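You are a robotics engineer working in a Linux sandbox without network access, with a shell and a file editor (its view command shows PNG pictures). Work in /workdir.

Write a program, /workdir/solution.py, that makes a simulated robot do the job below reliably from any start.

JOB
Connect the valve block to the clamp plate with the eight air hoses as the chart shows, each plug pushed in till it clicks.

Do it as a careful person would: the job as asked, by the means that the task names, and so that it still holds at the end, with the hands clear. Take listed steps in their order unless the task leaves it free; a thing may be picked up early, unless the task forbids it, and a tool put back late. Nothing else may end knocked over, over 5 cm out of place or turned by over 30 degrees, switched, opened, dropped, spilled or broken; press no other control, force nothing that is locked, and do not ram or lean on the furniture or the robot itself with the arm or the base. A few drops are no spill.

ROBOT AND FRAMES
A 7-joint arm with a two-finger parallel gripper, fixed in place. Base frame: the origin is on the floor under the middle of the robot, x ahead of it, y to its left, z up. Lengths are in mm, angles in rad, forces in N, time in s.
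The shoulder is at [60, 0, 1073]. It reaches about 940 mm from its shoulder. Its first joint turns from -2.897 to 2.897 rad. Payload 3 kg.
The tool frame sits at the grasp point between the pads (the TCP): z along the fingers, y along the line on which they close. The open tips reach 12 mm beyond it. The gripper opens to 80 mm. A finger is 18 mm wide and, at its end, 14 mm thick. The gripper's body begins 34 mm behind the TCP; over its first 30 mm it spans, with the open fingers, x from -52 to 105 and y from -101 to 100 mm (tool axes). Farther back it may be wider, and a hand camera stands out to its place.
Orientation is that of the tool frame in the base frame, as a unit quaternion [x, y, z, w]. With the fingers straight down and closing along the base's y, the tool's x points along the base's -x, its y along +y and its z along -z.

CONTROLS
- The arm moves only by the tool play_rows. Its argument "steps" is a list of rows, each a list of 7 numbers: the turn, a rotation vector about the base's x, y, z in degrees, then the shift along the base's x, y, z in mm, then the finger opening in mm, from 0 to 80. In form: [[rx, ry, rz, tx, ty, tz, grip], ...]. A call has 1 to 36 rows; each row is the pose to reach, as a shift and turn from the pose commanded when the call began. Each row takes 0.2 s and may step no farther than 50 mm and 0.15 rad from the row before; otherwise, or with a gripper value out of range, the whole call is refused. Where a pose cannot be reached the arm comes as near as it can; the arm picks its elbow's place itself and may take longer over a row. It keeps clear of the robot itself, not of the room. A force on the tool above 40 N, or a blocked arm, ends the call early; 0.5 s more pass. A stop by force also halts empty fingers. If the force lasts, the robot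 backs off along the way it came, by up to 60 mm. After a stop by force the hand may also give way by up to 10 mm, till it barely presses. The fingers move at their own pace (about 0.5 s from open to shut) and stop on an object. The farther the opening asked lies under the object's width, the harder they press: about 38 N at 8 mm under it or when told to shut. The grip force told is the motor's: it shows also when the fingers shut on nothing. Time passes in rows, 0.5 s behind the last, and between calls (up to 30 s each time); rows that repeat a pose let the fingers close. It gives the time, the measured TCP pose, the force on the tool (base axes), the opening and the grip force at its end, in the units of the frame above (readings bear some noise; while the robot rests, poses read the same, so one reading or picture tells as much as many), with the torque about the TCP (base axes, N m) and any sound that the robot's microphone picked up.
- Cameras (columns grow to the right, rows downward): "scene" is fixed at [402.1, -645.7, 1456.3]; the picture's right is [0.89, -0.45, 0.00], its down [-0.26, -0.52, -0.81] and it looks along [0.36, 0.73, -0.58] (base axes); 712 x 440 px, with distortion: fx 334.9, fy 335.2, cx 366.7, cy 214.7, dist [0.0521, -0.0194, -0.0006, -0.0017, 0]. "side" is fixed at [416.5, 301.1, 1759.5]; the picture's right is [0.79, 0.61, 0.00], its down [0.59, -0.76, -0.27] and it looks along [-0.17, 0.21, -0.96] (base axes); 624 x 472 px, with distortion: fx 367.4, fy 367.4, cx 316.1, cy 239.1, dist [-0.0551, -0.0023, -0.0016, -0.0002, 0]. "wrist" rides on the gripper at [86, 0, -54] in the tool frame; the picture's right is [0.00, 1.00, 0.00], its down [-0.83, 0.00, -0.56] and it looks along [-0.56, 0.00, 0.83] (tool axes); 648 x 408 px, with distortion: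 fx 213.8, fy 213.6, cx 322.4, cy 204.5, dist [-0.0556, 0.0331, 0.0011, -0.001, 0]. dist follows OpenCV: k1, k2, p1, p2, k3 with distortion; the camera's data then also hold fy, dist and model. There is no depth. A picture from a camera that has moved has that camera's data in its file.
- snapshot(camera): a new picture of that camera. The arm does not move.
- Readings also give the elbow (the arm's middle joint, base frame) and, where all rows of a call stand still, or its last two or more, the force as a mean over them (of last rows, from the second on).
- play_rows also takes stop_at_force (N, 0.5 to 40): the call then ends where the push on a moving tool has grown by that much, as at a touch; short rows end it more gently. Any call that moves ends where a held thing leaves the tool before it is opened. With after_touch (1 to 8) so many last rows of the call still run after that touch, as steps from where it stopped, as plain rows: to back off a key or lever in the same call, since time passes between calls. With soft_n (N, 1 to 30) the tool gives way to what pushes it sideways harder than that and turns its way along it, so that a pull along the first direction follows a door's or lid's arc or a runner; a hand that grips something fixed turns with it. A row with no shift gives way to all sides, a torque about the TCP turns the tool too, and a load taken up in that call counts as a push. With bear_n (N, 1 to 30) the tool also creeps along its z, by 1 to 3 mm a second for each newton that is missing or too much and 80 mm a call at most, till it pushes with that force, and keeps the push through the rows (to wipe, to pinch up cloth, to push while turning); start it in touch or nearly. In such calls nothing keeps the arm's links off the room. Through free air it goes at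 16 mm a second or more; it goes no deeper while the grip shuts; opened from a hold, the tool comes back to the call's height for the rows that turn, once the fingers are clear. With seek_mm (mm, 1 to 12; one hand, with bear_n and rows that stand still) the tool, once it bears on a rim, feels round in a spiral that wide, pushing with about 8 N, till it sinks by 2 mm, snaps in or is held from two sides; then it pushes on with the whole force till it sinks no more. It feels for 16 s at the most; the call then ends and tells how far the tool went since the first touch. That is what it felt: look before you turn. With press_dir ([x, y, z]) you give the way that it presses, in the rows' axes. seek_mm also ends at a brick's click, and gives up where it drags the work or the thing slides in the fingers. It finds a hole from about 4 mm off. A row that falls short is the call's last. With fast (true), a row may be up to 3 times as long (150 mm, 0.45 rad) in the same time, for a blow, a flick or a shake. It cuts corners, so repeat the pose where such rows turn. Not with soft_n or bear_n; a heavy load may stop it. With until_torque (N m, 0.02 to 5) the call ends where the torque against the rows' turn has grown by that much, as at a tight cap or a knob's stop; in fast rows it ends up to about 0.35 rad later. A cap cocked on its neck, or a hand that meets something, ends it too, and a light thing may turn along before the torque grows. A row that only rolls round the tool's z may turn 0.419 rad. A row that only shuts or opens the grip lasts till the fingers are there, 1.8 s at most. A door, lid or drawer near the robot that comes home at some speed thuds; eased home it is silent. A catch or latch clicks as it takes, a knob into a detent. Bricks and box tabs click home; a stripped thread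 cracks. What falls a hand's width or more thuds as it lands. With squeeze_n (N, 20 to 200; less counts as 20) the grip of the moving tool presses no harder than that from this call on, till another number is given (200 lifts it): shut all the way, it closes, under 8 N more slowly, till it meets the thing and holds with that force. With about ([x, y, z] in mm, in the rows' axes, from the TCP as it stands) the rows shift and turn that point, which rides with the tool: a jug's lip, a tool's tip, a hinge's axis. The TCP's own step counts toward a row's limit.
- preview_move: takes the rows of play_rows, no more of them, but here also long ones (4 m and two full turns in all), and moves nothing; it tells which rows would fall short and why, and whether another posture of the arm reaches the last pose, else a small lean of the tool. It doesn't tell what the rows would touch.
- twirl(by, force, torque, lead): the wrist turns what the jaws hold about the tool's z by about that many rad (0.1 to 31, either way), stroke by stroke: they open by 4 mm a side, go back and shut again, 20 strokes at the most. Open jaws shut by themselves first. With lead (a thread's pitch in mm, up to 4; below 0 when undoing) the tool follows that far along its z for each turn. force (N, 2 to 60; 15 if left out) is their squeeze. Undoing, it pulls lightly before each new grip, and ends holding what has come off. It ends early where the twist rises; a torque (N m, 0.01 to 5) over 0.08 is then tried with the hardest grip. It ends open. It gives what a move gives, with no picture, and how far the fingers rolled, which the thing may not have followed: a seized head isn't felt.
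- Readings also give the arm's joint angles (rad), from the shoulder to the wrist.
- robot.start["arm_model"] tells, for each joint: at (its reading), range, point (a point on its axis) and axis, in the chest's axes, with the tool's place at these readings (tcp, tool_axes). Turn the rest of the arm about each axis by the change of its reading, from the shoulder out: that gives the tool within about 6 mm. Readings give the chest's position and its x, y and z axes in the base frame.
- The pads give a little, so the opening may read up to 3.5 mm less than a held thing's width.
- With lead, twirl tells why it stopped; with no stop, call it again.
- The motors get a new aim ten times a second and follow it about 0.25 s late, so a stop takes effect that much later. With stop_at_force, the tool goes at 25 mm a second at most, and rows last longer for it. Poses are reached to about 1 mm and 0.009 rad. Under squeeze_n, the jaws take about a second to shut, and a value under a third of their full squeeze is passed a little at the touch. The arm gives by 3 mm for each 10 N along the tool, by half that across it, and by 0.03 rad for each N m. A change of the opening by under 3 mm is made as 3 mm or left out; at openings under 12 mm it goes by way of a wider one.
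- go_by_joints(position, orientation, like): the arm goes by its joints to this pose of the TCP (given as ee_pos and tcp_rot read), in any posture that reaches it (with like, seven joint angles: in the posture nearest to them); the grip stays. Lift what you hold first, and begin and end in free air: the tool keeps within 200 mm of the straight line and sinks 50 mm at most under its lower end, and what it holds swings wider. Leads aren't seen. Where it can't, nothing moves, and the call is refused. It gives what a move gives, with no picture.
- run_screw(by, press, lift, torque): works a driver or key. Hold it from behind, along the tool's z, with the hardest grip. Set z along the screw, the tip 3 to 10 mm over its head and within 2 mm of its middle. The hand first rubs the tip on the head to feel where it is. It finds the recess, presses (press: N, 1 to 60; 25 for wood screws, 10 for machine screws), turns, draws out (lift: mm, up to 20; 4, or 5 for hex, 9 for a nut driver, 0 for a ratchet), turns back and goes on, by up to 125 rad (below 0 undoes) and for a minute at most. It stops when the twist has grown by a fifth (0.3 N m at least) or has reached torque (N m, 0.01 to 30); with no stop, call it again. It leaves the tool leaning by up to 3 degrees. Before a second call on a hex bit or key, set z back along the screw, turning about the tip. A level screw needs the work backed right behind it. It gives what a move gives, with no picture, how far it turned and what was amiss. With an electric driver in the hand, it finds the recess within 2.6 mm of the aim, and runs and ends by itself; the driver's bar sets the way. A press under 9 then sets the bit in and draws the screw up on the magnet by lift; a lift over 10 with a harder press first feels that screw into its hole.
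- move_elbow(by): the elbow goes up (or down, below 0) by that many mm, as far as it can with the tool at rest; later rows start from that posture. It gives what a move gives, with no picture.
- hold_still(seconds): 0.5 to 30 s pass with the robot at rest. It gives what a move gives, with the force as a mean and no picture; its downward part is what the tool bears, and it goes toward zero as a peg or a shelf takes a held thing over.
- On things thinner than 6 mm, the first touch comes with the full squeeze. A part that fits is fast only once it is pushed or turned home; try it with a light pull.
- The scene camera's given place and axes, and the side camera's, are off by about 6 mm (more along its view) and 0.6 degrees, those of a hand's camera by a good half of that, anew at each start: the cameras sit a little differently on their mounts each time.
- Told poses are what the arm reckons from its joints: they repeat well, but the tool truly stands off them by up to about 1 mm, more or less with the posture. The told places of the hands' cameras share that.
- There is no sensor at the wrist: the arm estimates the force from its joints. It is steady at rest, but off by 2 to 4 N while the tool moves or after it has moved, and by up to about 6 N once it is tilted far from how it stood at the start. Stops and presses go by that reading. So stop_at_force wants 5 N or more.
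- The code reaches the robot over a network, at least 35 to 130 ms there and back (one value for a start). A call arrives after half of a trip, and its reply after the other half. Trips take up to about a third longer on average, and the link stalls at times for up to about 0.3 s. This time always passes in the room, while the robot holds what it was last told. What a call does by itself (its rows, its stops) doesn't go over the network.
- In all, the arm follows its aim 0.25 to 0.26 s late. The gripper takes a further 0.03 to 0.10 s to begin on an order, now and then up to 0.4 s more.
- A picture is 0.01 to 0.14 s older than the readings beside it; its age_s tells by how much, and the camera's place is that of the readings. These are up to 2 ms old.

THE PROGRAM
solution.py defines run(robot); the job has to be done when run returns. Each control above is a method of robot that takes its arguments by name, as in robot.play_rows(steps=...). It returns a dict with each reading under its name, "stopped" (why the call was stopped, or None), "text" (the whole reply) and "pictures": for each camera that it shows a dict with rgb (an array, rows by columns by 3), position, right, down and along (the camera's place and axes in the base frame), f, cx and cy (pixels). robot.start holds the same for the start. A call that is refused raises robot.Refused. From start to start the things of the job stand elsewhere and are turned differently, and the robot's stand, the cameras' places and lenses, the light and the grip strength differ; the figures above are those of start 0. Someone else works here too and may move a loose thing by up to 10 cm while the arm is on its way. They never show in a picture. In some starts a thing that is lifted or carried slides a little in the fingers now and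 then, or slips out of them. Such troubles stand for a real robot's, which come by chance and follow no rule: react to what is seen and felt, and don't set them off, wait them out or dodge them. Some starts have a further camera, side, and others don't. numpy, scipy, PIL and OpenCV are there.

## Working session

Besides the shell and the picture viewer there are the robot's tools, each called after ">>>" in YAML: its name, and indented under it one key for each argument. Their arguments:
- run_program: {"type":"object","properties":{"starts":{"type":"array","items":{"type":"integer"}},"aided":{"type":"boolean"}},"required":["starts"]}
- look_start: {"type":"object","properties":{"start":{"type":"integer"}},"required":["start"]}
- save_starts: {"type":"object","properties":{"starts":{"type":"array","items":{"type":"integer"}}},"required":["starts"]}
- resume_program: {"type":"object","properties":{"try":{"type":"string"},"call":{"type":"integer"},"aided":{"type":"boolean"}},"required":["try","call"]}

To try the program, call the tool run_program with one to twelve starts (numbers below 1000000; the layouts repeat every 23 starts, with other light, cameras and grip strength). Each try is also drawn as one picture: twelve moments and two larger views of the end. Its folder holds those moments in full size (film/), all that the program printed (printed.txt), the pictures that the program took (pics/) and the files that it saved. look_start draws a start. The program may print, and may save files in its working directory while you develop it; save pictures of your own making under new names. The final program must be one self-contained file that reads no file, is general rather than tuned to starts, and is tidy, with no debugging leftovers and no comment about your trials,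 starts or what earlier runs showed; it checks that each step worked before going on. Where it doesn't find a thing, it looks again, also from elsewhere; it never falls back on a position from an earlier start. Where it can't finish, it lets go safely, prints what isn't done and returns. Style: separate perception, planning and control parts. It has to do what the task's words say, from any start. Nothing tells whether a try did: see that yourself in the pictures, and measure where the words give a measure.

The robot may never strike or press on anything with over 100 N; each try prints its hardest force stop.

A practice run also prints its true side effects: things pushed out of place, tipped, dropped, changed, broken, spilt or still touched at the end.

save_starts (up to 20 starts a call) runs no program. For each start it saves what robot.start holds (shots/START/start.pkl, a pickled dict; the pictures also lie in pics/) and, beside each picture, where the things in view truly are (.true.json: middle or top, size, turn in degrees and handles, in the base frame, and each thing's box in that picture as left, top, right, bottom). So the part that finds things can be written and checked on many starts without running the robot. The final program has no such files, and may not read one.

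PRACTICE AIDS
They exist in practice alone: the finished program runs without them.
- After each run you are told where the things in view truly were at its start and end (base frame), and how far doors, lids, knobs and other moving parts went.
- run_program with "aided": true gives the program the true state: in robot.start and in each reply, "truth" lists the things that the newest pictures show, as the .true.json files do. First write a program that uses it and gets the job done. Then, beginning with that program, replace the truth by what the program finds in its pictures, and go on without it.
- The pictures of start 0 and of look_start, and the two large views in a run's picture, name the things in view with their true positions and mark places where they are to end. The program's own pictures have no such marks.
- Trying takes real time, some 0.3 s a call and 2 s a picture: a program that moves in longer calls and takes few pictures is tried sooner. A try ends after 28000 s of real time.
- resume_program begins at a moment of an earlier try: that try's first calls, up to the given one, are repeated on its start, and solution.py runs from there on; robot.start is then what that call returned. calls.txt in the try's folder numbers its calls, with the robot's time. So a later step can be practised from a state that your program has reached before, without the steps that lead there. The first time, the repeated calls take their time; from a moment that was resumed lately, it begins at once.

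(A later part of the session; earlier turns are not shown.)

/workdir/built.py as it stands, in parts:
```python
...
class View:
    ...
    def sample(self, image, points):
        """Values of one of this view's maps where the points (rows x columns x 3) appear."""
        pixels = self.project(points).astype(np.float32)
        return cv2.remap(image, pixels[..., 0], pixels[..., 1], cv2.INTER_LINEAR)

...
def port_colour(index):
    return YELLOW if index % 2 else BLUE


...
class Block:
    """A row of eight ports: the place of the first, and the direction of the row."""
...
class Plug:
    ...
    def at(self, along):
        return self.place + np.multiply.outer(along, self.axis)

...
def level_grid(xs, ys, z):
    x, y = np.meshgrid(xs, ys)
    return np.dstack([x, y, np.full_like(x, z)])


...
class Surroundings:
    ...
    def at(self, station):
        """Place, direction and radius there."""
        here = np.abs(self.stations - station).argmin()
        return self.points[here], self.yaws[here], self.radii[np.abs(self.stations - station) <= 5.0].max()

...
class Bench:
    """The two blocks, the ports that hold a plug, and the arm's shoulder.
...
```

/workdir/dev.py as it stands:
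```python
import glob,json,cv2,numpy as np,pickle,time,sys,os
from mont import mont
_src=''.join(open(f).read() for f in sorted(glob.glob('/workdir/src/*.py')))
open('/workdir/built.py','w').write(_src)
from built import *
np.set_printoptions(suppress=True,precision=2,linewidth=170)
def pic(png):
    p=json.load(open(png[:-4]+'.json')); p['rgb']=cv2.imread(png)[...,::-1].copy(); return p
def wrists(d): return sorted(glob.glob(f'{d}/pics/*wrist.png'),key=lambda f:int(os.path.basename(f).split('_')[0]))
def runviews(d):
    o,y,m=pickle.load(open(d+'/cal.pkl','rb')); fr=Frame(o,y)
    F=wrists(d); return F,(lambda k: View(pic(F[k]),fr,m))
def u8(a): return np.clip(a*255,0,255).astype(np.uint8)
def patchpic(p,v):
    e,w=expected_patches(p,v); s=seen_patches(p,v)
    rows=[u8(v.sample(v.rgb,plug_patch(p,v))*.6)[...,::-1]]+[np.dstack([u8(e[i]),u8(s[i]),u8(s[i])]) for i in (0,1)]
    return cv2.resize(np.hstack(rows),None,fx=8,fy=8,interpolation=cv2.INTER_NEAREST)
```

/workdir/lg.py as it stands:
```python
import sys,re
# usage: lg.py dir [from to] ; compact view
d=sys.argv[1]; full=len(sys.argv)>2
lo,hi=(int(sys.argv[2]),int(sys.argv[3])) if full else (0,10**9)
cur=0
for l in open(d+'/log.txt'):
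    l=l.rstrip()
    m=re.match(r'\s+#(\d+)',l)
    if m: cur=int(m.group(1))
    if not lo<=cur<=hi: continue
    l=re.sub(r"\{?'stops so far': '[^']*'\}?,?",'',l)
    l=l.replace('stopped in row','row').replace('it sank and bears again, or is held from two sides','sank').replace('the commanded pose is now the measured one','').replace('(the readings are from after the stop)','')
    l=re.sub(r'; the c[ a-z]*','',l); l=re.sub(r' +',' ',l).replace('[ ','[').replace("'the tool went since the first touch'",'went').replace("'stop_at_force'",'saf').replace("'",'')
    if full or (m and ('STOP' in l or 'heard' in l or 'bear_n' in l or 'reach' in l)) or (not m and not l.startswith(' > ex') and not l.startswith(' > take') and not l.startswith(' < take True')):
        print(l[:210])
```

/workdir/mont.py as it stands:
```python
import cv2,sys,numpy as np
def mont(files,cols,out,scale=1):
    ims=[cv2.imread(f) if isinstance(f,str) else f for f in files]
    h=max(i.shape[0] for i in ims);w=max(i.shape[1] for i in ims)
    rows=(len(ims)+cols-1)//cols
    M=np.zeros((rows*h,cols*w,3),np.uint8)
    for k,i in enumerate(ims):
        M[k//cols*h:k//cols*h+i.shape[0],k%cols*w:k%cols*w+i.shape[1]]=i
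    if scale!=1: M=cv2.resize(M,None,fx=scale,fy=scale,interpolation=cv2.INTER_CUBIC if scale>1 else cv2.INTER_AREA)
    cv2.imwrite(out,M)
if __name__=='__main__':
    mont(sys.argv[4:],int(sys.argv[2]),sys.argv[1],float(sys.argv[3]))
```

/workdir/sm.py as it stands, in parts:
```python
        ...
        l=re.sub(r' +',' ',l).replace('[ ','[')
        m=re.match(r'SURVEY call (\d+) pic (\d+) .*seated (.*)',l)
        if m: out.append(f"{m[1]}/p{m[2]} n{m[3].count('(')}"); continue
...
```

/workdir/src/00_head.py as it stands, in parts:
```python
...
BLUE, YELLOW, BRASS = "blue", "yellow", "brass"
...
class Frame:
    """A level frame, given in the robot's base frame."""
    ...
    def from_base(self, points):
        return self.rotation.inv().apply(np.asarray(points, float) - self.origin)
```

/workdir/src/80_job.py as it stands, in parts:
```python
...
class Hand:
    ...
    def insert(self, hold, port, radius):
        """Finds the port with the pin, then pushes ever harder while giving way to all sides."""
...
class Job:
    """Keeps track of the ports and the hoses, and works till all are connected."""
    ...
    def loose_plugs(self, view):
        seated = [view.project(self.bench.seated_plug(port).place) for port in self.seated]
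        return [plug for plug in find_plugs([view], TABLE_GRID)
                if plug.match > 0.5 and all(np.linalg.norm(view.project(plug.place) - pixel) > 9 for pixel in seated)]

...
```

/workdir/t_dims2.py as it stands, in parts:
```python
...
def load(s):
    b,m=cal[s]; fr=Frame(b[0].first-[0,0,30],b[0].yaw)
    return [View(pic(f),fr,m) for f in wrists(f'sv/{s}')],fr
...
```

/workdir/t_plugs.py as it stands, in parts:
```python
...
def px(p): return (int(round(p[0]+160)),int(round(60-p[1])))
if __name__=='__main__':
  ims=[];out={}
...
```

View /workdir/v/m.png

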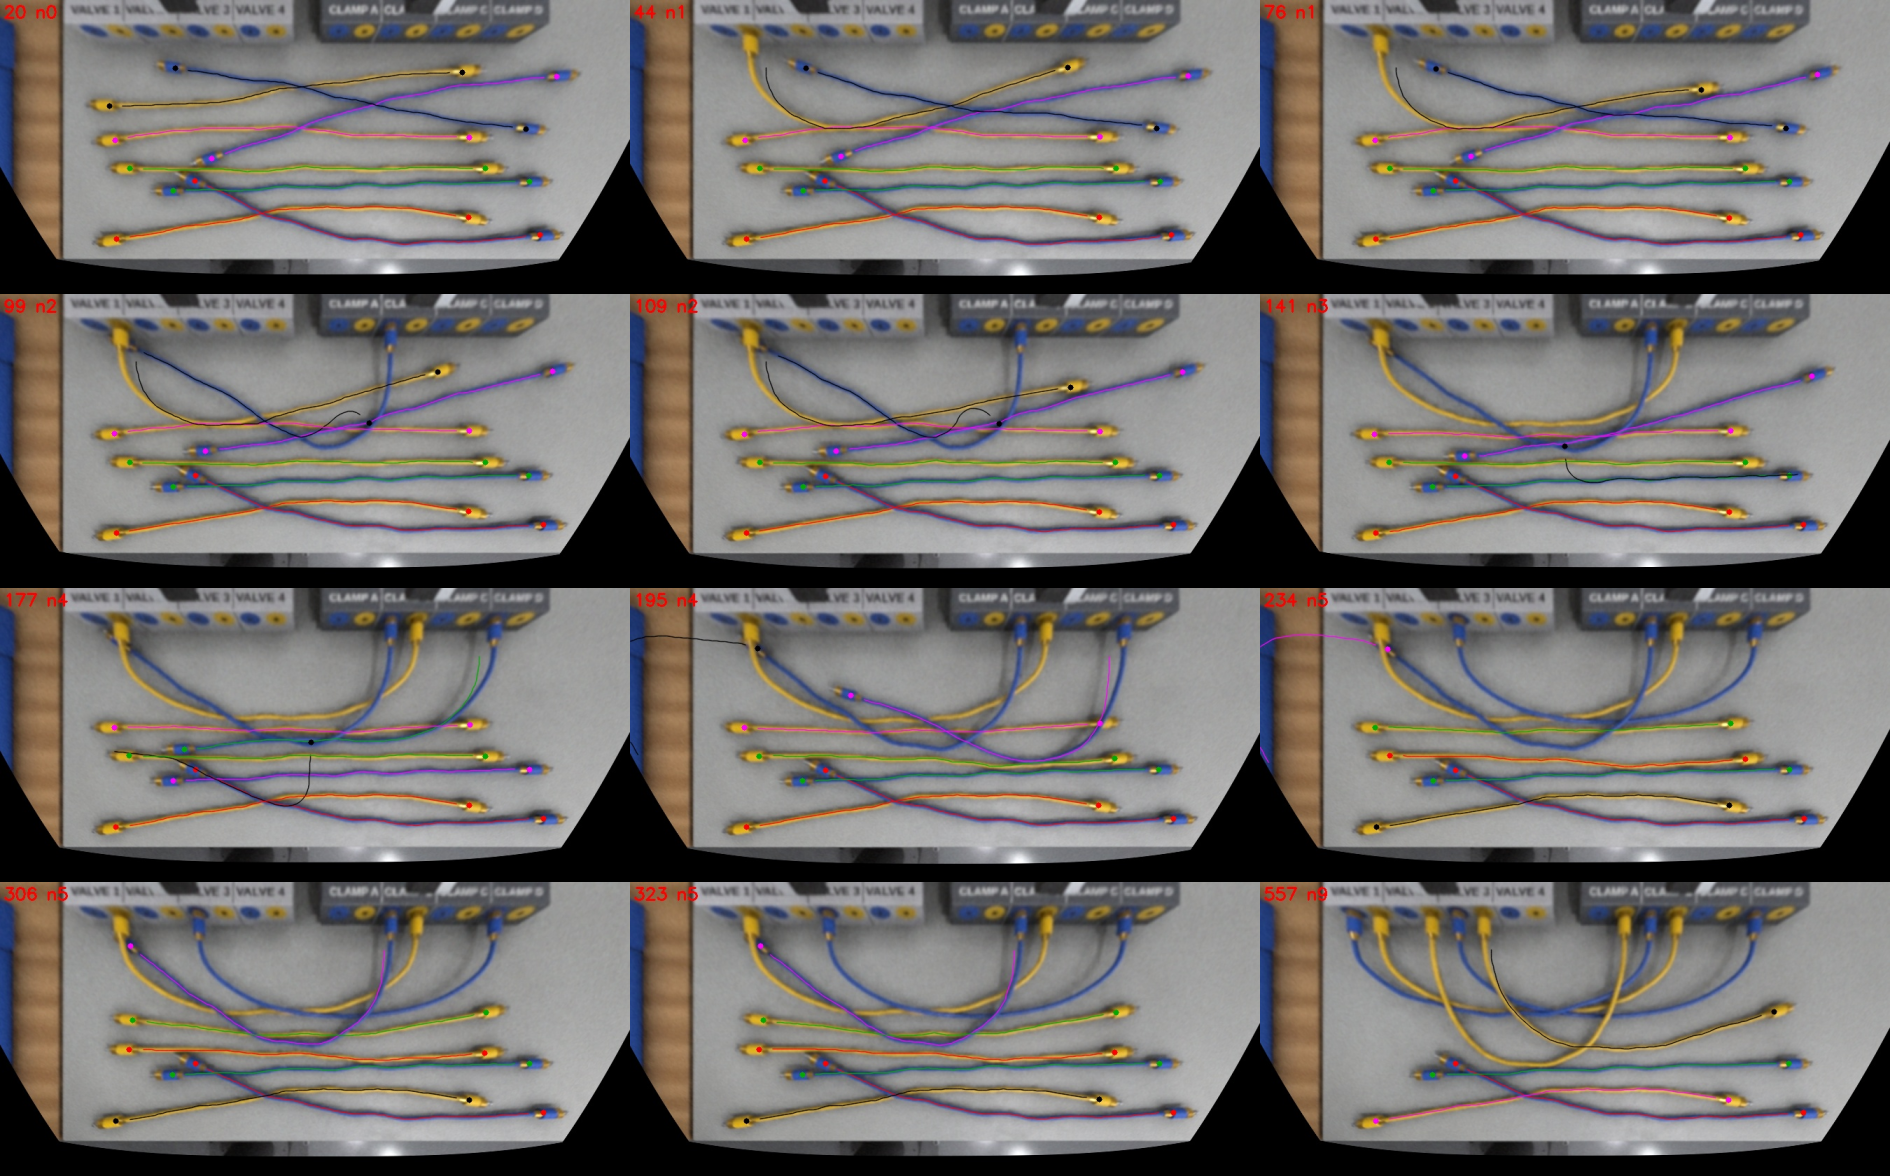

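```bash
cd /workdir && sed -n 266,272p runs/019_start28/calls.txt | cut -c1-300; grep -h "out of reach" runs/019_start29/log.txt runs/019_start28/log.txt | head -3 | cut -c1-260; ls runs/019_start28/pics | tail -4; cat runs/019_start28/pics/$(ls runs/019_start28/pics | grep json | tail -2 | head -1) | head -c 700; python3 - <<'E'
import pickle
s=pickle.load(open('/workdir/shots/5/start.pkl','rb'))
print(s['joint angles'],s['ee_pos']); 
for j in s['arm_model']['joints'] if 'joints' in s['arm_model'] else [s['arm_model']]: print(j)
import glob
for k in range(23):
    try:
        s=pickle.load(open(f'/workdir/shots/{k}/start.pkl','rb')); b,m=pickle.load(open('/workdir/cal.pkl','rb'))[k]
    except Exception as e:
        import sys; sys.path.insert(0,'/workdir'); from dev import *
        s=pickle.load(open(f'/workdir/shots/{k}/start.pkl','rb')); b,m=pickle.load(open('/workdir/cal.pkl','rb'))[k]
    fr=Frame(b[0].first-[0,0,30],b[0].yaw); print(k,fr.from_base(np.array(s['chest position'])+[60,0,0]).round(),round(fr.yaw),end=' | ')
E
```

```text
266 533.1 s play_rows
267 536.9 s play_rows
268 537.0 s snapshot
269 545.4 s play_rows
270 545.5 s snapshot
271 547.4 s play_rows
272 547.4 s snapshot
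    #425 786s n5 ([414.7  19.5 122.2] y90.2 p-1.4 r-0.2) F [ 1.  1. -1.] o 80.0 0.1   {'out of reach, approached as far as the arm can': 'row 2 (row 2: the arm is stretched; short by 25.0 mm and 0.07 rad)'}
    #269 545s n14 ([ 458.4 -123.   146.8] y33.8 p-14.9 r-0.1) F [-1.  2.  1.] o 50.0 0.0   {'out of reach, approached as far as the arm can': 'row 9 (row 9: joint 1 at its end (1 is at the shoulder); short by 14.0'}
    #276 555s n19 ([ 512.  -115.8   66.7] y25.3 p0.4 r0.2) F [-2.  2. -1.] o 13.6 30.2   {'out of reach, approached as far as the arm can': 'row 8 (row 8: joint 1, 2 at its end (1 is at the shoulder); short by 5'}
614_wrist.json
614_wrist.png
623_scene.json
623_scene.png
{"position": [427.8, -370.0, 978.8], "right": [0.6391, 0.7691, -0.002], "down": [0.7253, -0.6018, 0.3343], "along": [0.2559, -0.215, -0.9424], "f": 213.8, "cx": 322.4, "cy": 204.5, "fy": 213.6, "dist": [-0.0556, 0.0331, 0.0011, -0.001, 0], "model": "radial", "age_s": 0.116}[-0.049, -0.429, -0.023, 2.471, -0.012, 1.101, -0.065] [469.6, -30.6, 1086.7]
{'at': [-0.04939, -0.42918, -0.02304, 2.47139, -0.01134, 1.10078, -0.0644], 'range': [[-2.86234, 2.86234], [-1.72788, 1.72788], [-2.86234, 2.86234], [0.10472, 3.03687], [-2.86234, 2.86234], [-0.57596, 3.12414], [-3.64774, 2.07694]], 'point': [[60.0, 0.0, 0.0], [60.0, 0.0, 0.0], [-71.3, 6.5, 287.3], [3.5, 0.9, 321.7], [382.2, -24.8, 220.7], [382.2, -24.8, 220.7], [469.8, -30.6, 113.6]], 'axis': [[0.0, 0.0, 1.0], [0.0493, 0.9988, 0.0], [-0.4156, 0.0205, 0.9093], [0.0703, 0.9975, 0.0096], [0.889, -0.0582, -0.4543], [0.0651, 0.9979, -0.0005], [-0.0015, -0.0004, -1.0]], 'slides': [False, False, False, False, False, False, False], 'tcp': [469.7, -30.6, 13.6], 'tool_axes': [[-1.0, 0.0007, 0.0015], [0.0007, 1.0, -0.0004], [-0.0015, -0.0004, -1.0]]}Traceback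 (most recent call last):
  File "<stdin>", line 12, in <module>
NameError: name 'Frame' is not defined
```

```bash
cd /workdir && for a in "23 47 52" "28 149 153" "28 239 243" "28 261 266" "42 57 62" "24 52 57" "42 108 112"; do set -- $a; echo "-- $1"; python3 lg.py runs/019_start$1 $2 $3 | grep -v -E "> (shift|plug_in|haul)|pic|gaps|< ex" | cut -c1-170; done
```

```text
-- 23
 > take [Grasp([410.4 -65.3 18.6] y8.0 p0.0 r0.0) o15.2 s-50 c4.0 , <y [460.5 -72. 9.1] y-10 p-3.0 m0.56>, 11.8]
 #48 79s n6 ([409.6 -65.1 44.6] y7.9 p0.2 r-0.0) F [-1. -0. 0.] o 15.6 0.0
 #49 81s n7 ([409.7 -65.1 18.5] y7.9 p0.2 r-0.0) F [-2. -0. 1.] o 15.6 0.1 {saf: 10.0}
 #50 82s n2 ([409.6 -65.1 18.4] y7.9 p0.2 r-0.0) F [-2. -0. 1.] o 0.0 23.5
 #51 83s n2 ([409.6 -65.2 18.4] y7.9 p0.2 r-0.0) F [-2. -0. 1.] o 15.1 0.1
 #52 84s n5 ([409.1 -65.8 94.9] y7.9 p0.2 r-0.0) F [0. 0. -1.] o 15.1 0.0
 < take False
 < shift False
-- 28
 #149 296s n5 ([191.9 -163.6 38.8] y9.7 p0.1 r0.1) F [-1. 2. 0.] o 11.9 0.1
 #150 298s n7 ([192.5 -163.6 17.1] y9.7 p0.1 r0.1) F [-3. 1. 0.] o 11.9 0.0 {saf: 10.0} STOP row 7: the force on the tool changed by as much as was asked
 #151 299s n2 ([192.4 -163.6 16.7] y9.7 p0.1 r0.1) F [-2. 1. 5.] o 11.9 0.3 {saf: 10.0} STOP row 2: the force on the tool changed by as much as was asked
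 #152 301s n5 ([192.3 -163.6 94.4] y9.7 p0.1 r0.1) F [-0. 1. -2.] o 11.9 0.1
 < take False
 < shift False
 < haul None
 #153 304s n13 ([279.6 -112.6 245.5] y90.2 p-14.9 r0.3) F [-1. 3. 1.] o 79.9 0.0
-- 28
 #239 477s n9 ([-61.4 -2.2 43.3] y-0.3 p7.9 r0.0) F [-1. 4. -2.] o 23.8 0.1
 #240 479s n7 ([-57.5 -1.9 17.7] y-0.2 p7.9 r0.0) F [-2. 1. -1.] o 23.8 0.1 {saf: 10.0}
 #241 480s n2 ([-57.5 -1.9 17.8] y-0.2 p7.9 r0.0) F [-1. 1. -1.] o 0.0 23.4
 #242 482s n2 ([-57.5 -1.9 17.8] y-0.2 p7.9 r0.0) F [-1. 1. -1.] o 24.1 0.0
 #243 483s n5 ([-65.4 -1.6 95.2] y-0.2 p7.9 r0.0) F [-0. 3. -1.] o 24.1 0.0
 < take False
 < shift False
-- 28
 #262 526s n6 ([229.5 -164.5 94.7] y-9.3 p-0.0 r0.2) F [-1. -0. 1.] o 11.9 0.0
 > take [Grasp([229.1 -164.5 13. ] y-9.2 p0.0 r0.0) o12.0 s-266 c4.5 , <b [388. -18.5 30. ] y90 p0.0 m0.00>, 11.8]
 #263 528s n5 ([228.6 -164.4 38.9] y-9.3 p-0.1 r0.1) F [-1. 1. 0.] o 11.9 0.1
 #264 530s n7 ([229.4 -164.2 16.9] y-9.3 p-0.1 r0.1) F [-2. 2. 0.] o 11.9 0.1 {saf: 10.0} STOP row 7: the force on the tool changed by as much as was asked
 #265 532s n1 ([229.4 -164.3 16.9] y-9.3 p-0.1 r0.1) F [-0. 1. -1.] o 11.9 0.1 {saf: 10.0} STOP row 1: the force on the tool changed by as much as was asked
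 #266 533s n5 ([229.1 -164.4 94.8] y-9.4 p-0.2 r0.1) F [-0. 0. -1.] o 11.9 0.2
 < take False
 < shift False
 < haul None
-- 42
 > take [Grasp([429. -69.8 16.9] y8.1 p0.0 r0.0) o15.2 s-32 c4.0 , <y [461.1 -68.7 7.5] y12 p0.0 m0.92>, 11.8]
 #58 108s n5 ([428.2 -69.7 42.3] y8.2 p0.2 r-0.1) F [-1. 1. -1.] o 15.0 0.0
 #59 110s n7 ([428.5 -69.5 17.6] y8.2 p0.3 r-0.1) F [-1. -1. 4.] o 15.0 0.3 {saf: 10.0}
 #60 112s n2 ([428.7 -69.5 17.8] y8.2 p0.5 r-0.0) F [-1. -0. 3.] o 0.0 27.9
 #61 113s n2 ([429. -69.3 17.7] y8.2 p0.1 r0.3) F [-0. -0. 4.] o 15.0 0.1
 #62 115s n5 ([428.8 -69.4 93.8] y8.2 p0.2 r0.1) F [1. 0. -1.] o 15.0 0.0
 < take False
 < shift False
-- 24
 #52 104s n4 ([462.3 -81.4 40.1] y-0.9 p-0.0 r3.0) F [-0. -0. -1.] o 17.0 0.0
 #53 105s n5 ([462.7 -80.3 23.6] y-1.0 p0.1 r2.9) F [1. -1. 2.] o 17.0 0.1 {saf: 8.0}
 #54 107s n4 ([463. -69.6 24. ] y-1.0 p-0.0 r2.9) F [-1. -2. 4.] o 17.1 0.6 {saf: 12.0}
 #55 108s n3 ([463. -69.1 23.7] y-1.0 p-0.0 r2.9) F [-1. -2. 4.] o 17.0 0.9 {saf: 10.0} STOP row 3: the force on the tool changed by as much as was asked
 #56 110s n5 ([462.8 -72.2 94.8] y-0.9 p0.1 r0.1) F [-0. 0. 1.] o 17.0 0.1
 < take False
 < plug_in False
 #57 113s n15 ([280.1 -113.2 245.1] y90.1 p-14.9 r0.1) F [-1. -0. 1.] o 80.0 0.1
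-- 42
 > stroke [([464.7 -73.5 25.4] y13.0 p0.0 r21.0), ([469.7 -95. 25.4] y13.0 p0.0 r21.0)]
 #109 207s n7 ([464.7 -72.7 65.2] y13.1 p-0.1 r21.1) F [-0. 0. -0.] o 0.0 28.0
 #110 209s n8 ([464.4 -73.4 27.6] y13.1 p-0.0 r21.1) F [-2. 0. 4.] o 0.0 28.1 {saf: 8.0}
 #111 211s n5 ([469.6 -94.5 28.1] y13.1 p-0.1 r21.2) F [1. 2. -1.] o 0.0 28.3 {saf: 15.0}
 #112 213s n7 ([474.2 -114.4 95.1] y12.8 p-0.1 r-0.1) F [-1. 1. 0.] o 0.0 28.0
 < stroke None
```

```bash
cd /workdir && cat > t_surv.py <<'E'
# replays the overview of each survey: python3 t_surv.py dirs
from dev import *
import re
def surveys(d):
    F,V=runviews(d); L=open(d+'/log.txt').read().splitlines(); out=[]; last=None
    for l in L:
        m=re.match(r'\s+#(\d+) \S+ n\d+ \(\[(.*?)\]',l)
        if m: z=float(m[2].split()[2])
        m=re.match(r'\s+#(\d+) pic (\d+)',l)
        if m and z>225 and int(m[2])>=10: last=int(m[2])
        m=re.match(r'SURVEY call (\d+)',l)
        if m:
            st=pickle.load(open(f'{d}/state_{m[1]}.pkl','rb')); out.append((int(m[1]),last,st))
    return V,out
def mkjob(st):
    B=Bench([Block(*b) for b in st['blocks']],st['shoulder']); B.seated|=st['seated']
    class A: robot=None
    return Job(A,B,[1,0,3,2])
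def draw(v,plugs,hoses=(),txt=''):
    o=np.clip(v.sample(v.rgb,level_grid(np.arange(-160,740,1.),np.arange(60,-360,-1.),4.))*150,0,255).astype(np.uint8)[...,::-1].copy()
    px=lambda p:(int(round(p[0]+160)),int(round(60-p[1])))
    for p in plugs: cv2.arrowedLine(o,px(p.at(-10)),px(p.at(30)),(0,0,255) if p.match>.7 else (0,150,0),1,cv2.LINE_AA)
    for h,k in zip(hoses,[(0,0,255),(0,170,0),(255,0,255),(0,0,0)]*2): cv2.polylines(o,[np.array([px(p) for p in h.course])],False,k,1,cv2.LINE_AA)
    cv2.putText(o,txt,(5,25),0,.8,(0,0,255),2); return o
if __name__=='__main__':
    R={}
    for d in sys.argv[1:]:
        V,S=surveys(d); t=time.time(); line=[]
        for call,k,st in S:
            J=mkjob(st); v=V(k); P=J.loose_plugs(v); R[d,call]=P
            for c in (BLUE,YELLOW):
                n=8-sum(port_colour(p[1])==c for p in st['seated']); ms=sorted((p.match for p in P if p.colour==c),reverse=True)
                if len(ms)<n or (n and ms[n-1]<(.8 if c==BLUE else .68)) or len(ms)>n:
                    line.append(f"{call}{c[0]}:{'MISSING' if len(ms)<n else ''}{' '.join(f'{m:.2f}'[2:] for m in ms[max(n-2,0):n])}|{' '.join(f'{m:.2f}'[2:] for m in ms[n:n+2])}")
        print(d,f'{(time.time()-t)/len(S):.1f}s',' ; '.join(line),flush=True)
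    pickle.dump(R,open('surv.pkl','wb'))
E
python3 t_surv.py runs/019_start{23,24,26,28,42}
```

```text
runs/019_start23 1.9s 43y:80 68|51 ; 54y:77 68|51 ; 65y:79 65| ; 72y:78 66|52 ; 143y:80 78|53 ; 170y:82 77|52 ; 180y:84 82|51 ; 264b:94 94|60 ; 287b:94 94|62 ; 309b:94 94|61 ; 309y:84 81|55 ; 332b:94 93|60 ; 332y:83 81|51 ; 354b:94 94|60 ; 377b:95 95|61 ; 400y:|52 ; 423b:96|66 ; 423y:|50
runs/019_start24 1.7s 24b:94 80| ; 24y:79 65| ; 47b:92 70| ; 62b:91 72| ; 74b:94 70| ; 99y:81 74|58 52 ; 239b:95 94|67 ; 239y:81 75|63 ; 261b:94 94|72 ; 261y:79 68|56 ; 275b:94 94|66 ; 275y:84 83|56 ; 297b:94 94|64 ; 321b:94 94|72 65 ; 344b:94 94|67 51 ; 367b:95 94|68 52 ; 367y:93|56 51 ; 390b:94 94|52 ; 390y:|50 ; 412b:96|67 53
runs/019_start26 1.4s 24y:72 53| ; 41y:MISSING| ; 68y:MISSING| ; 95y:MISSING| ; 120y:MISSING| ; 149y:MISSING| ; 176y:MISSING| ; 204y:MISSING| ; 233b:94 89|60 53 ; 233y:MISSING| ; 244b:94 89|59 53 ; 244y:MISSING| ; 255b:94 90|60 52 ; 255y:MISSING| ; 286b:94 94|59 53 ; 286y:MISSING| ; 313b:94 94|68 66 ; 313y:MISSING| ; 333b:94 94|68 65 ; 333y:MISSING| ; 361b:95 94|71 66 ; 361y:MISSING53| ; 388b:95|71 69 ; 388y:MISSING52| ; 416b:|71 70 ; 416y:MISSING| ; 443b:|71 70 ; 443y:MISSING53| ; 470b:|71 70 ; 470y:MISSING56| ; 478b:|71 70 ; 478y:MISSING| ; 484b:|71 71 ; 484y:MISSING| ; 492b:|71 71 ; 492y:MISSING| ; 500b:|71 71 ; 500y:MISSING56| ; 508b:|71 70 ; 508y:MISSING| ; 516b:|71 71 ; 516y:MISSING|
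runs/019_start28 1.5s 44b:88 85|55 ; 44y:72 70|50 ; 54b:89 85|61 ; 54y:73 69|52 ; 66b:88 86|54 ; 66y:71 70|56 ; 76b:89 85|57 ; 76y:72 72|60 51 ; 99b:87 65|60 60 ; 99y:74 72|69 56 ; 109b:87 64|56 ; 109y:72 71|62 ; 116b:88 65|62 55 ; 116y:74 71|59 50 ; 141b:87 60|58 53 ; 145b:87 61|58 53 ; 154b:87 59|58 57 ; 177b:88 66|60 ; 195b:MISSING89| ; 195y:76 62| ; 208b:MISSING89| ; 208y:75 64| ; 234b:MISSING88| ; 245b:89 65|51 ; 257b:89 59| ; 268b:88 58|55 ; 306b:MISSING88| ; 323b:MISSING88| ; 349b:MISSING88| ; 349y:78 75|53 ; 366b:MISSING88| ; 380b:89 88|70 ; 393b:89 88|70 70 ; 393y:75 73|53 ; 429b:93 87|50 ; 457b:93 88|52 ; 493b:93 89|62 ; 506b:93 89|58 ; 531y:88 74|53 ; 544b:93 89|66 ; 544y:84 75|53 53 ; 557y:90 75|52
runs/019_start42 2.0s 20b:93 92|72 ; 43b:93 92|73 59 ; 53b:90 88|72 65 ; 64b:91 90|75 64 ; 74b:92 90|77 64 ; 74y:76 73|53 ; 97b:89 86|63 62 ; 104b:90 87|63 62 ; 114b:89 86|63 63 ; 132b:87 80|72 65 ; 155b:89 86|66 63 ; 167b:86 85|67 62 ; 193b:94 88|72 63 ; 218b:93 92|78 60 ; 246b:94 93|54 ; 361b:95 95|51 ; 361y:57 51| ; 376b:95 95|74 50 ; 376y:75 60| ; 399b:95 95|66 54 ; 422b:95 95|69 67 ; 422y:74 58| ; 434b:95 95|68 67 ; 461b:95 95|67 ; 461y:79 77|52 ; 484b:95 95|67 51 ; 506b:95 95|66 ; 506y:|63 57 ; 529b:96|66 62 ; 529y:|52 51
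```

```bash
cd /workdir && wc -l src/*.py && cat src/00_head.py src/10_view.py src/20_blocks.py
```

```text
   75 src/00_head.py
   74 src/10_view.py
  146 src/20_blocks.py
   64 src/30_chart.py
  190 src/40_plugs.py
  190 src/45_hoses.py
  135 src/50_hand.py
  222 src/55_plan.py
  104 src/60_arm.py
   55 src/70_setup.py
  393 src/80_job.py
 1648 total
"""Connects a valve block to a clamp plate with eight air hoses, as a chart shows.

Lengths are in mm and angles in degrees unless a name says otherwise. Once the blocks are
found, everything is done in the bench frame: x runs along the row of ports (left to right
as seen from the front), y points into the blocks, z is the height over the table.
"""
import itertools
from dataclasses import dataclass, field, replace
from functools import partial

import cv2
import numpy as np
from scipy import ndimage
from scipy.optimize import least_squares, linear_sum_assignment
from scipy.spatial import cKDTree
from scipy.spatial.transform import Rotation

BLUE, YELLOW, BRASS = "blue", "yellow", "brass"

# Dimensions of the parts.
PORT_PITCH = 34.0
PORT_HEIGHT = 30.0
PORT_RADIUS = 13.0
BLOCK_HEIGHT = 47.0
BLOCK_DEPTH = 105.0
BLOCK_MARGIN = 22.0        # a block reaches this far beyond its outer ports
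FITTINGS_FRONT = 50.0      # solenoids and clamps stand on the blocks from this far back
FITTINGS_HEIGHT = (76.0, 85.0)
HOSE_RADIUS = 3.5
HOSE_LENGTH = 472.0        # between its two plugs
SLEEVE_RADIUS = 7.5
# Places along a plug, from the middle of its coloured sleeve toward its pin.
TAIL_END, SLEEVE_HALF, COLLAR_END, PIN_MIDDLE, PIN_END = -18.0, 10.0, 18.5, 26.0, 30.0


def unit(vector):
    vector = np.asarray(vector, float)
    return vector / np.linalg.norm(vector, axis=-1, keepdims=True)


def heading(yaw, pitch=0.0):
    """Unit vector with this compass angle and this rise."""
    yaw, pitch = np.radians(yaw), np.radians(pitch)
    return np.array([np.cos(yaw) * np.cos(pitch), np.sin(yaw) * np.cos(pitch), np.sin(pitch)])


def yaw_of(vector):
    return float(np.degrees(np.arctan2(vector[1], vector[0])))


def wrapped(angle):
    return (angle + 180.0) % 360.0 - 180.0


def turn(axis, angle):
    return Rotation.from_euler(axis, angle, degrees=True)


@dataclass
class Frame:
    """A level frame, given in the robot's base frame."""
    origin: np.ndarray = field(default_factory=lambda: np.zeros(3))
    yaw: float = 0.0

    @property
    def rotation(self):
        return turn("z", self.yaw)

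    def to_base(self, points):
        return self.rotation.apply(points) + self.origin

    def from_base(self, points):
        return self.rotation.inv().apply(np.asarray(points, float) - self.origin)


# ======================================================================================
# Perception: pictures
# ======================================================================================

class View:
    """A wrist picture with its colour maps and its camera, placed in a frame.

    mount corrects the camera's told place: a shift and a small turn (rad), in camera axes.
    """

    def __init__(self, picture, frame=None, mount=np.zeros(6)):
        self.picture = picture
        self.focal = np.array([picture["f"], picture.get("fy", picture["f"])], float)
        self.centre = np.array([picture["cx"], picture["cy"]], float)
        self.distortion = np.array(picture.get("dist", np.zeros(5)), float)
        self.place(frame or Frame(), mount)
        self._split_colours(np.asarray(picture["rgb"], np.float32)[..., :3])

    def place(self, frame, mount):
        told = Rotation.from_matrix(np.transpose([self.picture[k] for k in ("right", "down", "along")]))
        self.position = frame.from_base(np.asarray(self.picture["position"]) + told.apply(mount[:3]))
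        self.axes = (frame.rotation.inv() * told * Rotation.from_rotvec(mount[3:])).as_matrix()

    def _split_colours(self, rgb):
        """Maps of how yellow (brass too), how blue, how brassy and how light each pixel is."""
        rgb = cv2.GaussianBlur(rgb, (0, 0), 0.5)
        pixels = rgb[::3, ::3].reshape(-1, 3) + 1.0
        plain = pixels[np.ptp(pixels, axis=1) < 0.35 * pixels.max(axis=1)]
        red, green, blue = np.moveaxis(rgb / np.median(plain, axis=0).astype(np.float32), -1, 0)
        total = red + green + blue + 0.15
        warm = (red + green - 2 * blue) / total
        reddish = np.maximum(2 * (red - green) / total - 0.33 * np.maximum(warm, 0) - 0.02, 0)
        self.tint = {YELLOW: np.clip((warm - 3 * reddish) / 0.7, 0, 1), BLUE: np.clip(-warm / 0.58, 0, 1)}
        hue = cv2.GaussianBlur(red - green, (0, 0), 0.6) / np.maximum(cv2.GaussianBlur(red - blue, (0, 0), 0.6), 0.05)
        usual_hue = np.median(np.r_[hue[self.tint[YELLOW] > 0.6], np.full(50, 0.265)])
        self.tint[BRASS] = np.clip((hue - np.float32(usual_hue)) / 0.05, 0, 1) * self.tint[YELLOW]
        self.light = (total - 0.15) / 3
        self.rgb = np.dstack([red, green, blue])

    def project(self, points):
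        local = (np.asarray(points, float) - self.position) @ self.axes
        depth = np.maximum(local[..., 2], 1e-3)
        x, y = np.clip(local[..., 0] / depth, -3, 3), np.clip(local[..., 1] / depth, -3, 3)
        k1, k2, p1, p2, k3 = self.distortion
        r2 = x * x + y * y
        held = np.minimum(r2, 4.0)
        gain = 1 + held * (k1 + held * (k2 + held * k3))
        bent = np.stack([x * gain + 2 * p1 * x * y + p2 * (r2 + 2 * x * x),
                         y * gain + p1 * (r2 + 2 * y * y) + 2 * p2 * x * y], axis=-1)
        return bent * self.focal + self.centre

    def rays(self, pixels):
        bent = (np.asarray(pixels, float).reshape(-1, 1, 2) - self.centre) / self.focal
        flat = cv2.undistortPointsIter(bent, np.eye(3), self.distortion, None, None,
                                       (cv2.TERM_CRITERIA_COUNT, 20, 0)).reshape(-1, 2)
        return unit(np.c_[flat, np.ones(len(flat))] @ self.axes.T)

    def on_level(self, pixels, z):
        rays = self.rays(pixels)
        return self.position + rays * ((z - self.position[2]) / np.minimum(rays[:, 2:], -0.02))

    def sample(self, image, points):
        """Values of one of this view's maps where the points (rows x columns x 3) appear."""
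        pixels = self.project(points).astype(np.float32)
        return cv2.remap(image, pixels[..., 0], pixels[..., 1], cv2.INTER_LINEAR)

    def shows(self, points, margin=4):
        pixels = self.project(points)
        size = np.array(self.light.shape[::-1])
        return np.all((pixels > margin) & (pixels < size - 1 - margin), axis=-1)

    def shows_openly(self, points):
        """Whether the points are in the part of the picture that the fingers never cover."""
        return self.shows(points) & (self.project(points)[..., 1] < self.centre[1] + 0.26 * self.focal[1])
# ======================================================================================
# Perception: the two blocks
# ======================================================================================

def port_colour(index):
    return YELLOW if index % 2 else BLUE


@dataclass
class Block:
    """A row of eight ports: the place of the first, and the direction of the row."""
    first: np.ndarray
    yaw: float

    def port(self, index):
        return self.first + heading(self.yaw) * PORT_PITCH * index

    @property
    def inward(self):
        return heading(self.yaw + 90)

    def local(self, points):
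        """Places along the row and into the block, from the first port."""
        return (np.asarray(points)[..., :2] - self.first[:2]) @ np.array([heading(self.yaw), self.inward])[:, :2].T

    def covers(self, points, margin=0.0):
        along, into = np.moveaxis(self.local(points), -1, 0)
        return ((np.abs(along - 3.5 * PORT_PITCH) < 3.5 * PORT_PITCH + BLOCK_MARGIN + margin)
                & (into > -margin) & (into < BLOCK_DEPTH + margin))


def round_blobs(mask):
    """Middles of the compact patches of a mask."""
    count, labels, stats, middles = cv2.connectedComponentsWithStats(mask.astype(np.uint8))
    found = []
    for label in range(1, count):
        left, top, width, height, area = stats[label]
        if 8 <= area <= 3000:
            rows, columns = np.nonzero(labels[top:top + height, left:left + width] == label)
            narrow, wide = np.sqrt(np.linalg.eigvalsh(np.cov(rows, columns)) + 0.1)
            if wide < 4.5 * narrow and area > 0.55 * 4 * np.pi * wide * narrow:
                found.append(middles[label])
    return np.reshape(found, (-1, 2))


def find_port_rows(view):
    """Rows of alternating blue and yellow discs; their known pitch tells how far off they are."""
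    blobs = round_blobs(view.tint[YELLOW] > 0.45)
    if len(blobs) < 3:
        return []
    points = view.on_level(blobs, view.position[2] - 300.0)
    signed = cv2.GaussianBlur(view.tint[YELLOW] - view.tint[BLUE], (0, 0), 1.0)
    signs = np.tile([-1, 1], 4)[:, None]
    rows = []
    for (a, b), second in itertools.product(itertools.permutations(points, 2), (1, 3, 5)):
        step = (b - a) / 2
        pitch = np.linalg.norm(step)
        if not 12 < pitch < 90 or np.cross(step, view.position - a)[2] > 0:
            continue
        ports = a + np.outer(np.arange(8) - second, step)
        misses = np.linalg.norm(ports[1::2, None] - points, axis=2)
        matched = misses.min(axis=1) < 0.25 * pitch
        if matched.sum() < 3:
            continue
        slope, first = np.polyfit(np.arange(1, 8, 2)[matched], points[misses.argmin(axis=1)[matched]], 1)
        ports = first + np.outer(np.arange(8), slope)
        colours = (view.sample(signed, ports[:, None] + np.outer([-0.2, 0.2], slope)) * signs).mean(axis=1)
        if np.sort(colours)[1] > 0.2 and colours.min() > -0.1:
            scale = PORT_PITCH / np.linalg.norm(slope)
            block = Block(view.position + (first - view.position) * scale, yaw_of(slope))
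            rows.append((matched.sum() + colours.mean(), block))
    distinct = []
    for _, block in sorted(rows, key=lambda row: -row[0]):
        if all(np.linalg.norm(block.port(4) - other.port(4)) > 7 * PORT_PITCH for other in distinct):
            distinct.append(block)
    return distinct


def find_blocks(view):
    """The valve block (the light one) and the clamp plate, or None."""
    def lightness(block):
        top = [[block.port(i) + block.inward * depth + [0, 0, BLOCK_HEIGHT - PORT_HEIGHT]
                for i in range(8)] for depth in (5, 15, 25)]
        return np.median(view.sample(view.light, np.array(top)))

    for a, b in itertools.combinations(find_port_rows(view), 2):
        if abs(wrapped(a.yaw - b.yaw)) < 30 and abs(a.first[2] - b.first[2]) < 40:
            return sorted((a, b), key=lightness, reverse=True)
    return None


def locate_ports(view, block, reach):
    """Pixels of the block's port centres, sought within reach of where they are expected."""
    cell, half = 0.5, 16.0
    ticks = np.arange(-half, half + 0.1, cell)
    radius = np.hypot(*np.meshgrid(ticks, ticks))
    ring = (np.clip(PORT_RADIUS + 0.5 - radius, 0, 1) * np.clip(radius - 3, 0, 1)).astype(np.float32)
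    ticks = np.arange(-half - reach, half + reach + 0.1, cell)
    plane = np.array([heading(block.yaw), [0, 0, 1]])
    window = np.stack(np.meshgrid(ticks, ticks), axis=-1) @ plane
    found = {}
    for index in range(8):
        points = block.port(index) + window
        if not view.shows(points).all():
            continue
        fit = cv2.matchTemplate(view.sample(view.tint[port_colour(index)], points), ring, cv2.TM_CCOEFF_NORMED)
        _, best, _, (x, y) = cv2.minMaxLoc(fit)
        if best > 0.8 and 0 < min(x, y) and max(x, y) < len(fit) - 1:
            peak = [x + peak_offset(fit[y, x - 1:x + 2]), y + peak_offset(fit[y - 1:y + 2, x])]
            found[index] = view.project(block.port(index) + (np.array(peak) * cell - reach) @ plane)
    return found


def peak_offset(values):
    before, top, after = values
    return 0.5 * (before - after) / min(before - 2 * top + after, -1e-9)


def calibrate(views, blocks):
    """Fits the blocks (base frame) and the camera's mounting error to all views at once.

    Gives the blocks, the mount, and the smaller of the blocks' counts of well fitting sightings.
    """
    def unpack(x):
        return [Block(np.r_[x[k:k + 2], x[6]], x[k + 2]) for k in (7, 10)]

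    def errors(x, sightings):
        fitted = unpack(x)
        for view in views:
            view.place(Frame(), np.r_[x[:3], np.radians(x[3:6])])
        return [view.project(fitted[b].port(index)) - pixel for view, b, index, pixel in sightings]

    def residuals(x, sightings):
        return np.r_[np.ravel(errors(x, sightings)) / 0.3, x[:3] / 4.0, x[3:6] / 0.4, (x[6:] - start[6:]) / 50.0]

    x = start = np.r_[np.zeros(6), (blocks[0].first[2] + blocks[1].first[2]) / 2,
                      blocks[0].first[:2], blocks[0].yaw, blocks[1].first[:2], blocks[1].yaw]
    for reach in (16, 8, 4):
        errors(x, [])
        sightings = [(view, b, index, pixel) for view in views for b, block in enumerate(unpack(x))
                     for index, pixel in locate_ports(view, block, reach).items()]
        x = least_squares(residuals, x, args=(sightings,), loss="soft_l1").x
    good = [b for (_, b, _, _), error in zip(sightings, errors(x, sightings)) if np.hypot(*error) < 1.0]
    return unpack(x), np.r_[x[:3], np.radians(x[3:6])], min(good.count(0), good.count(1))
```

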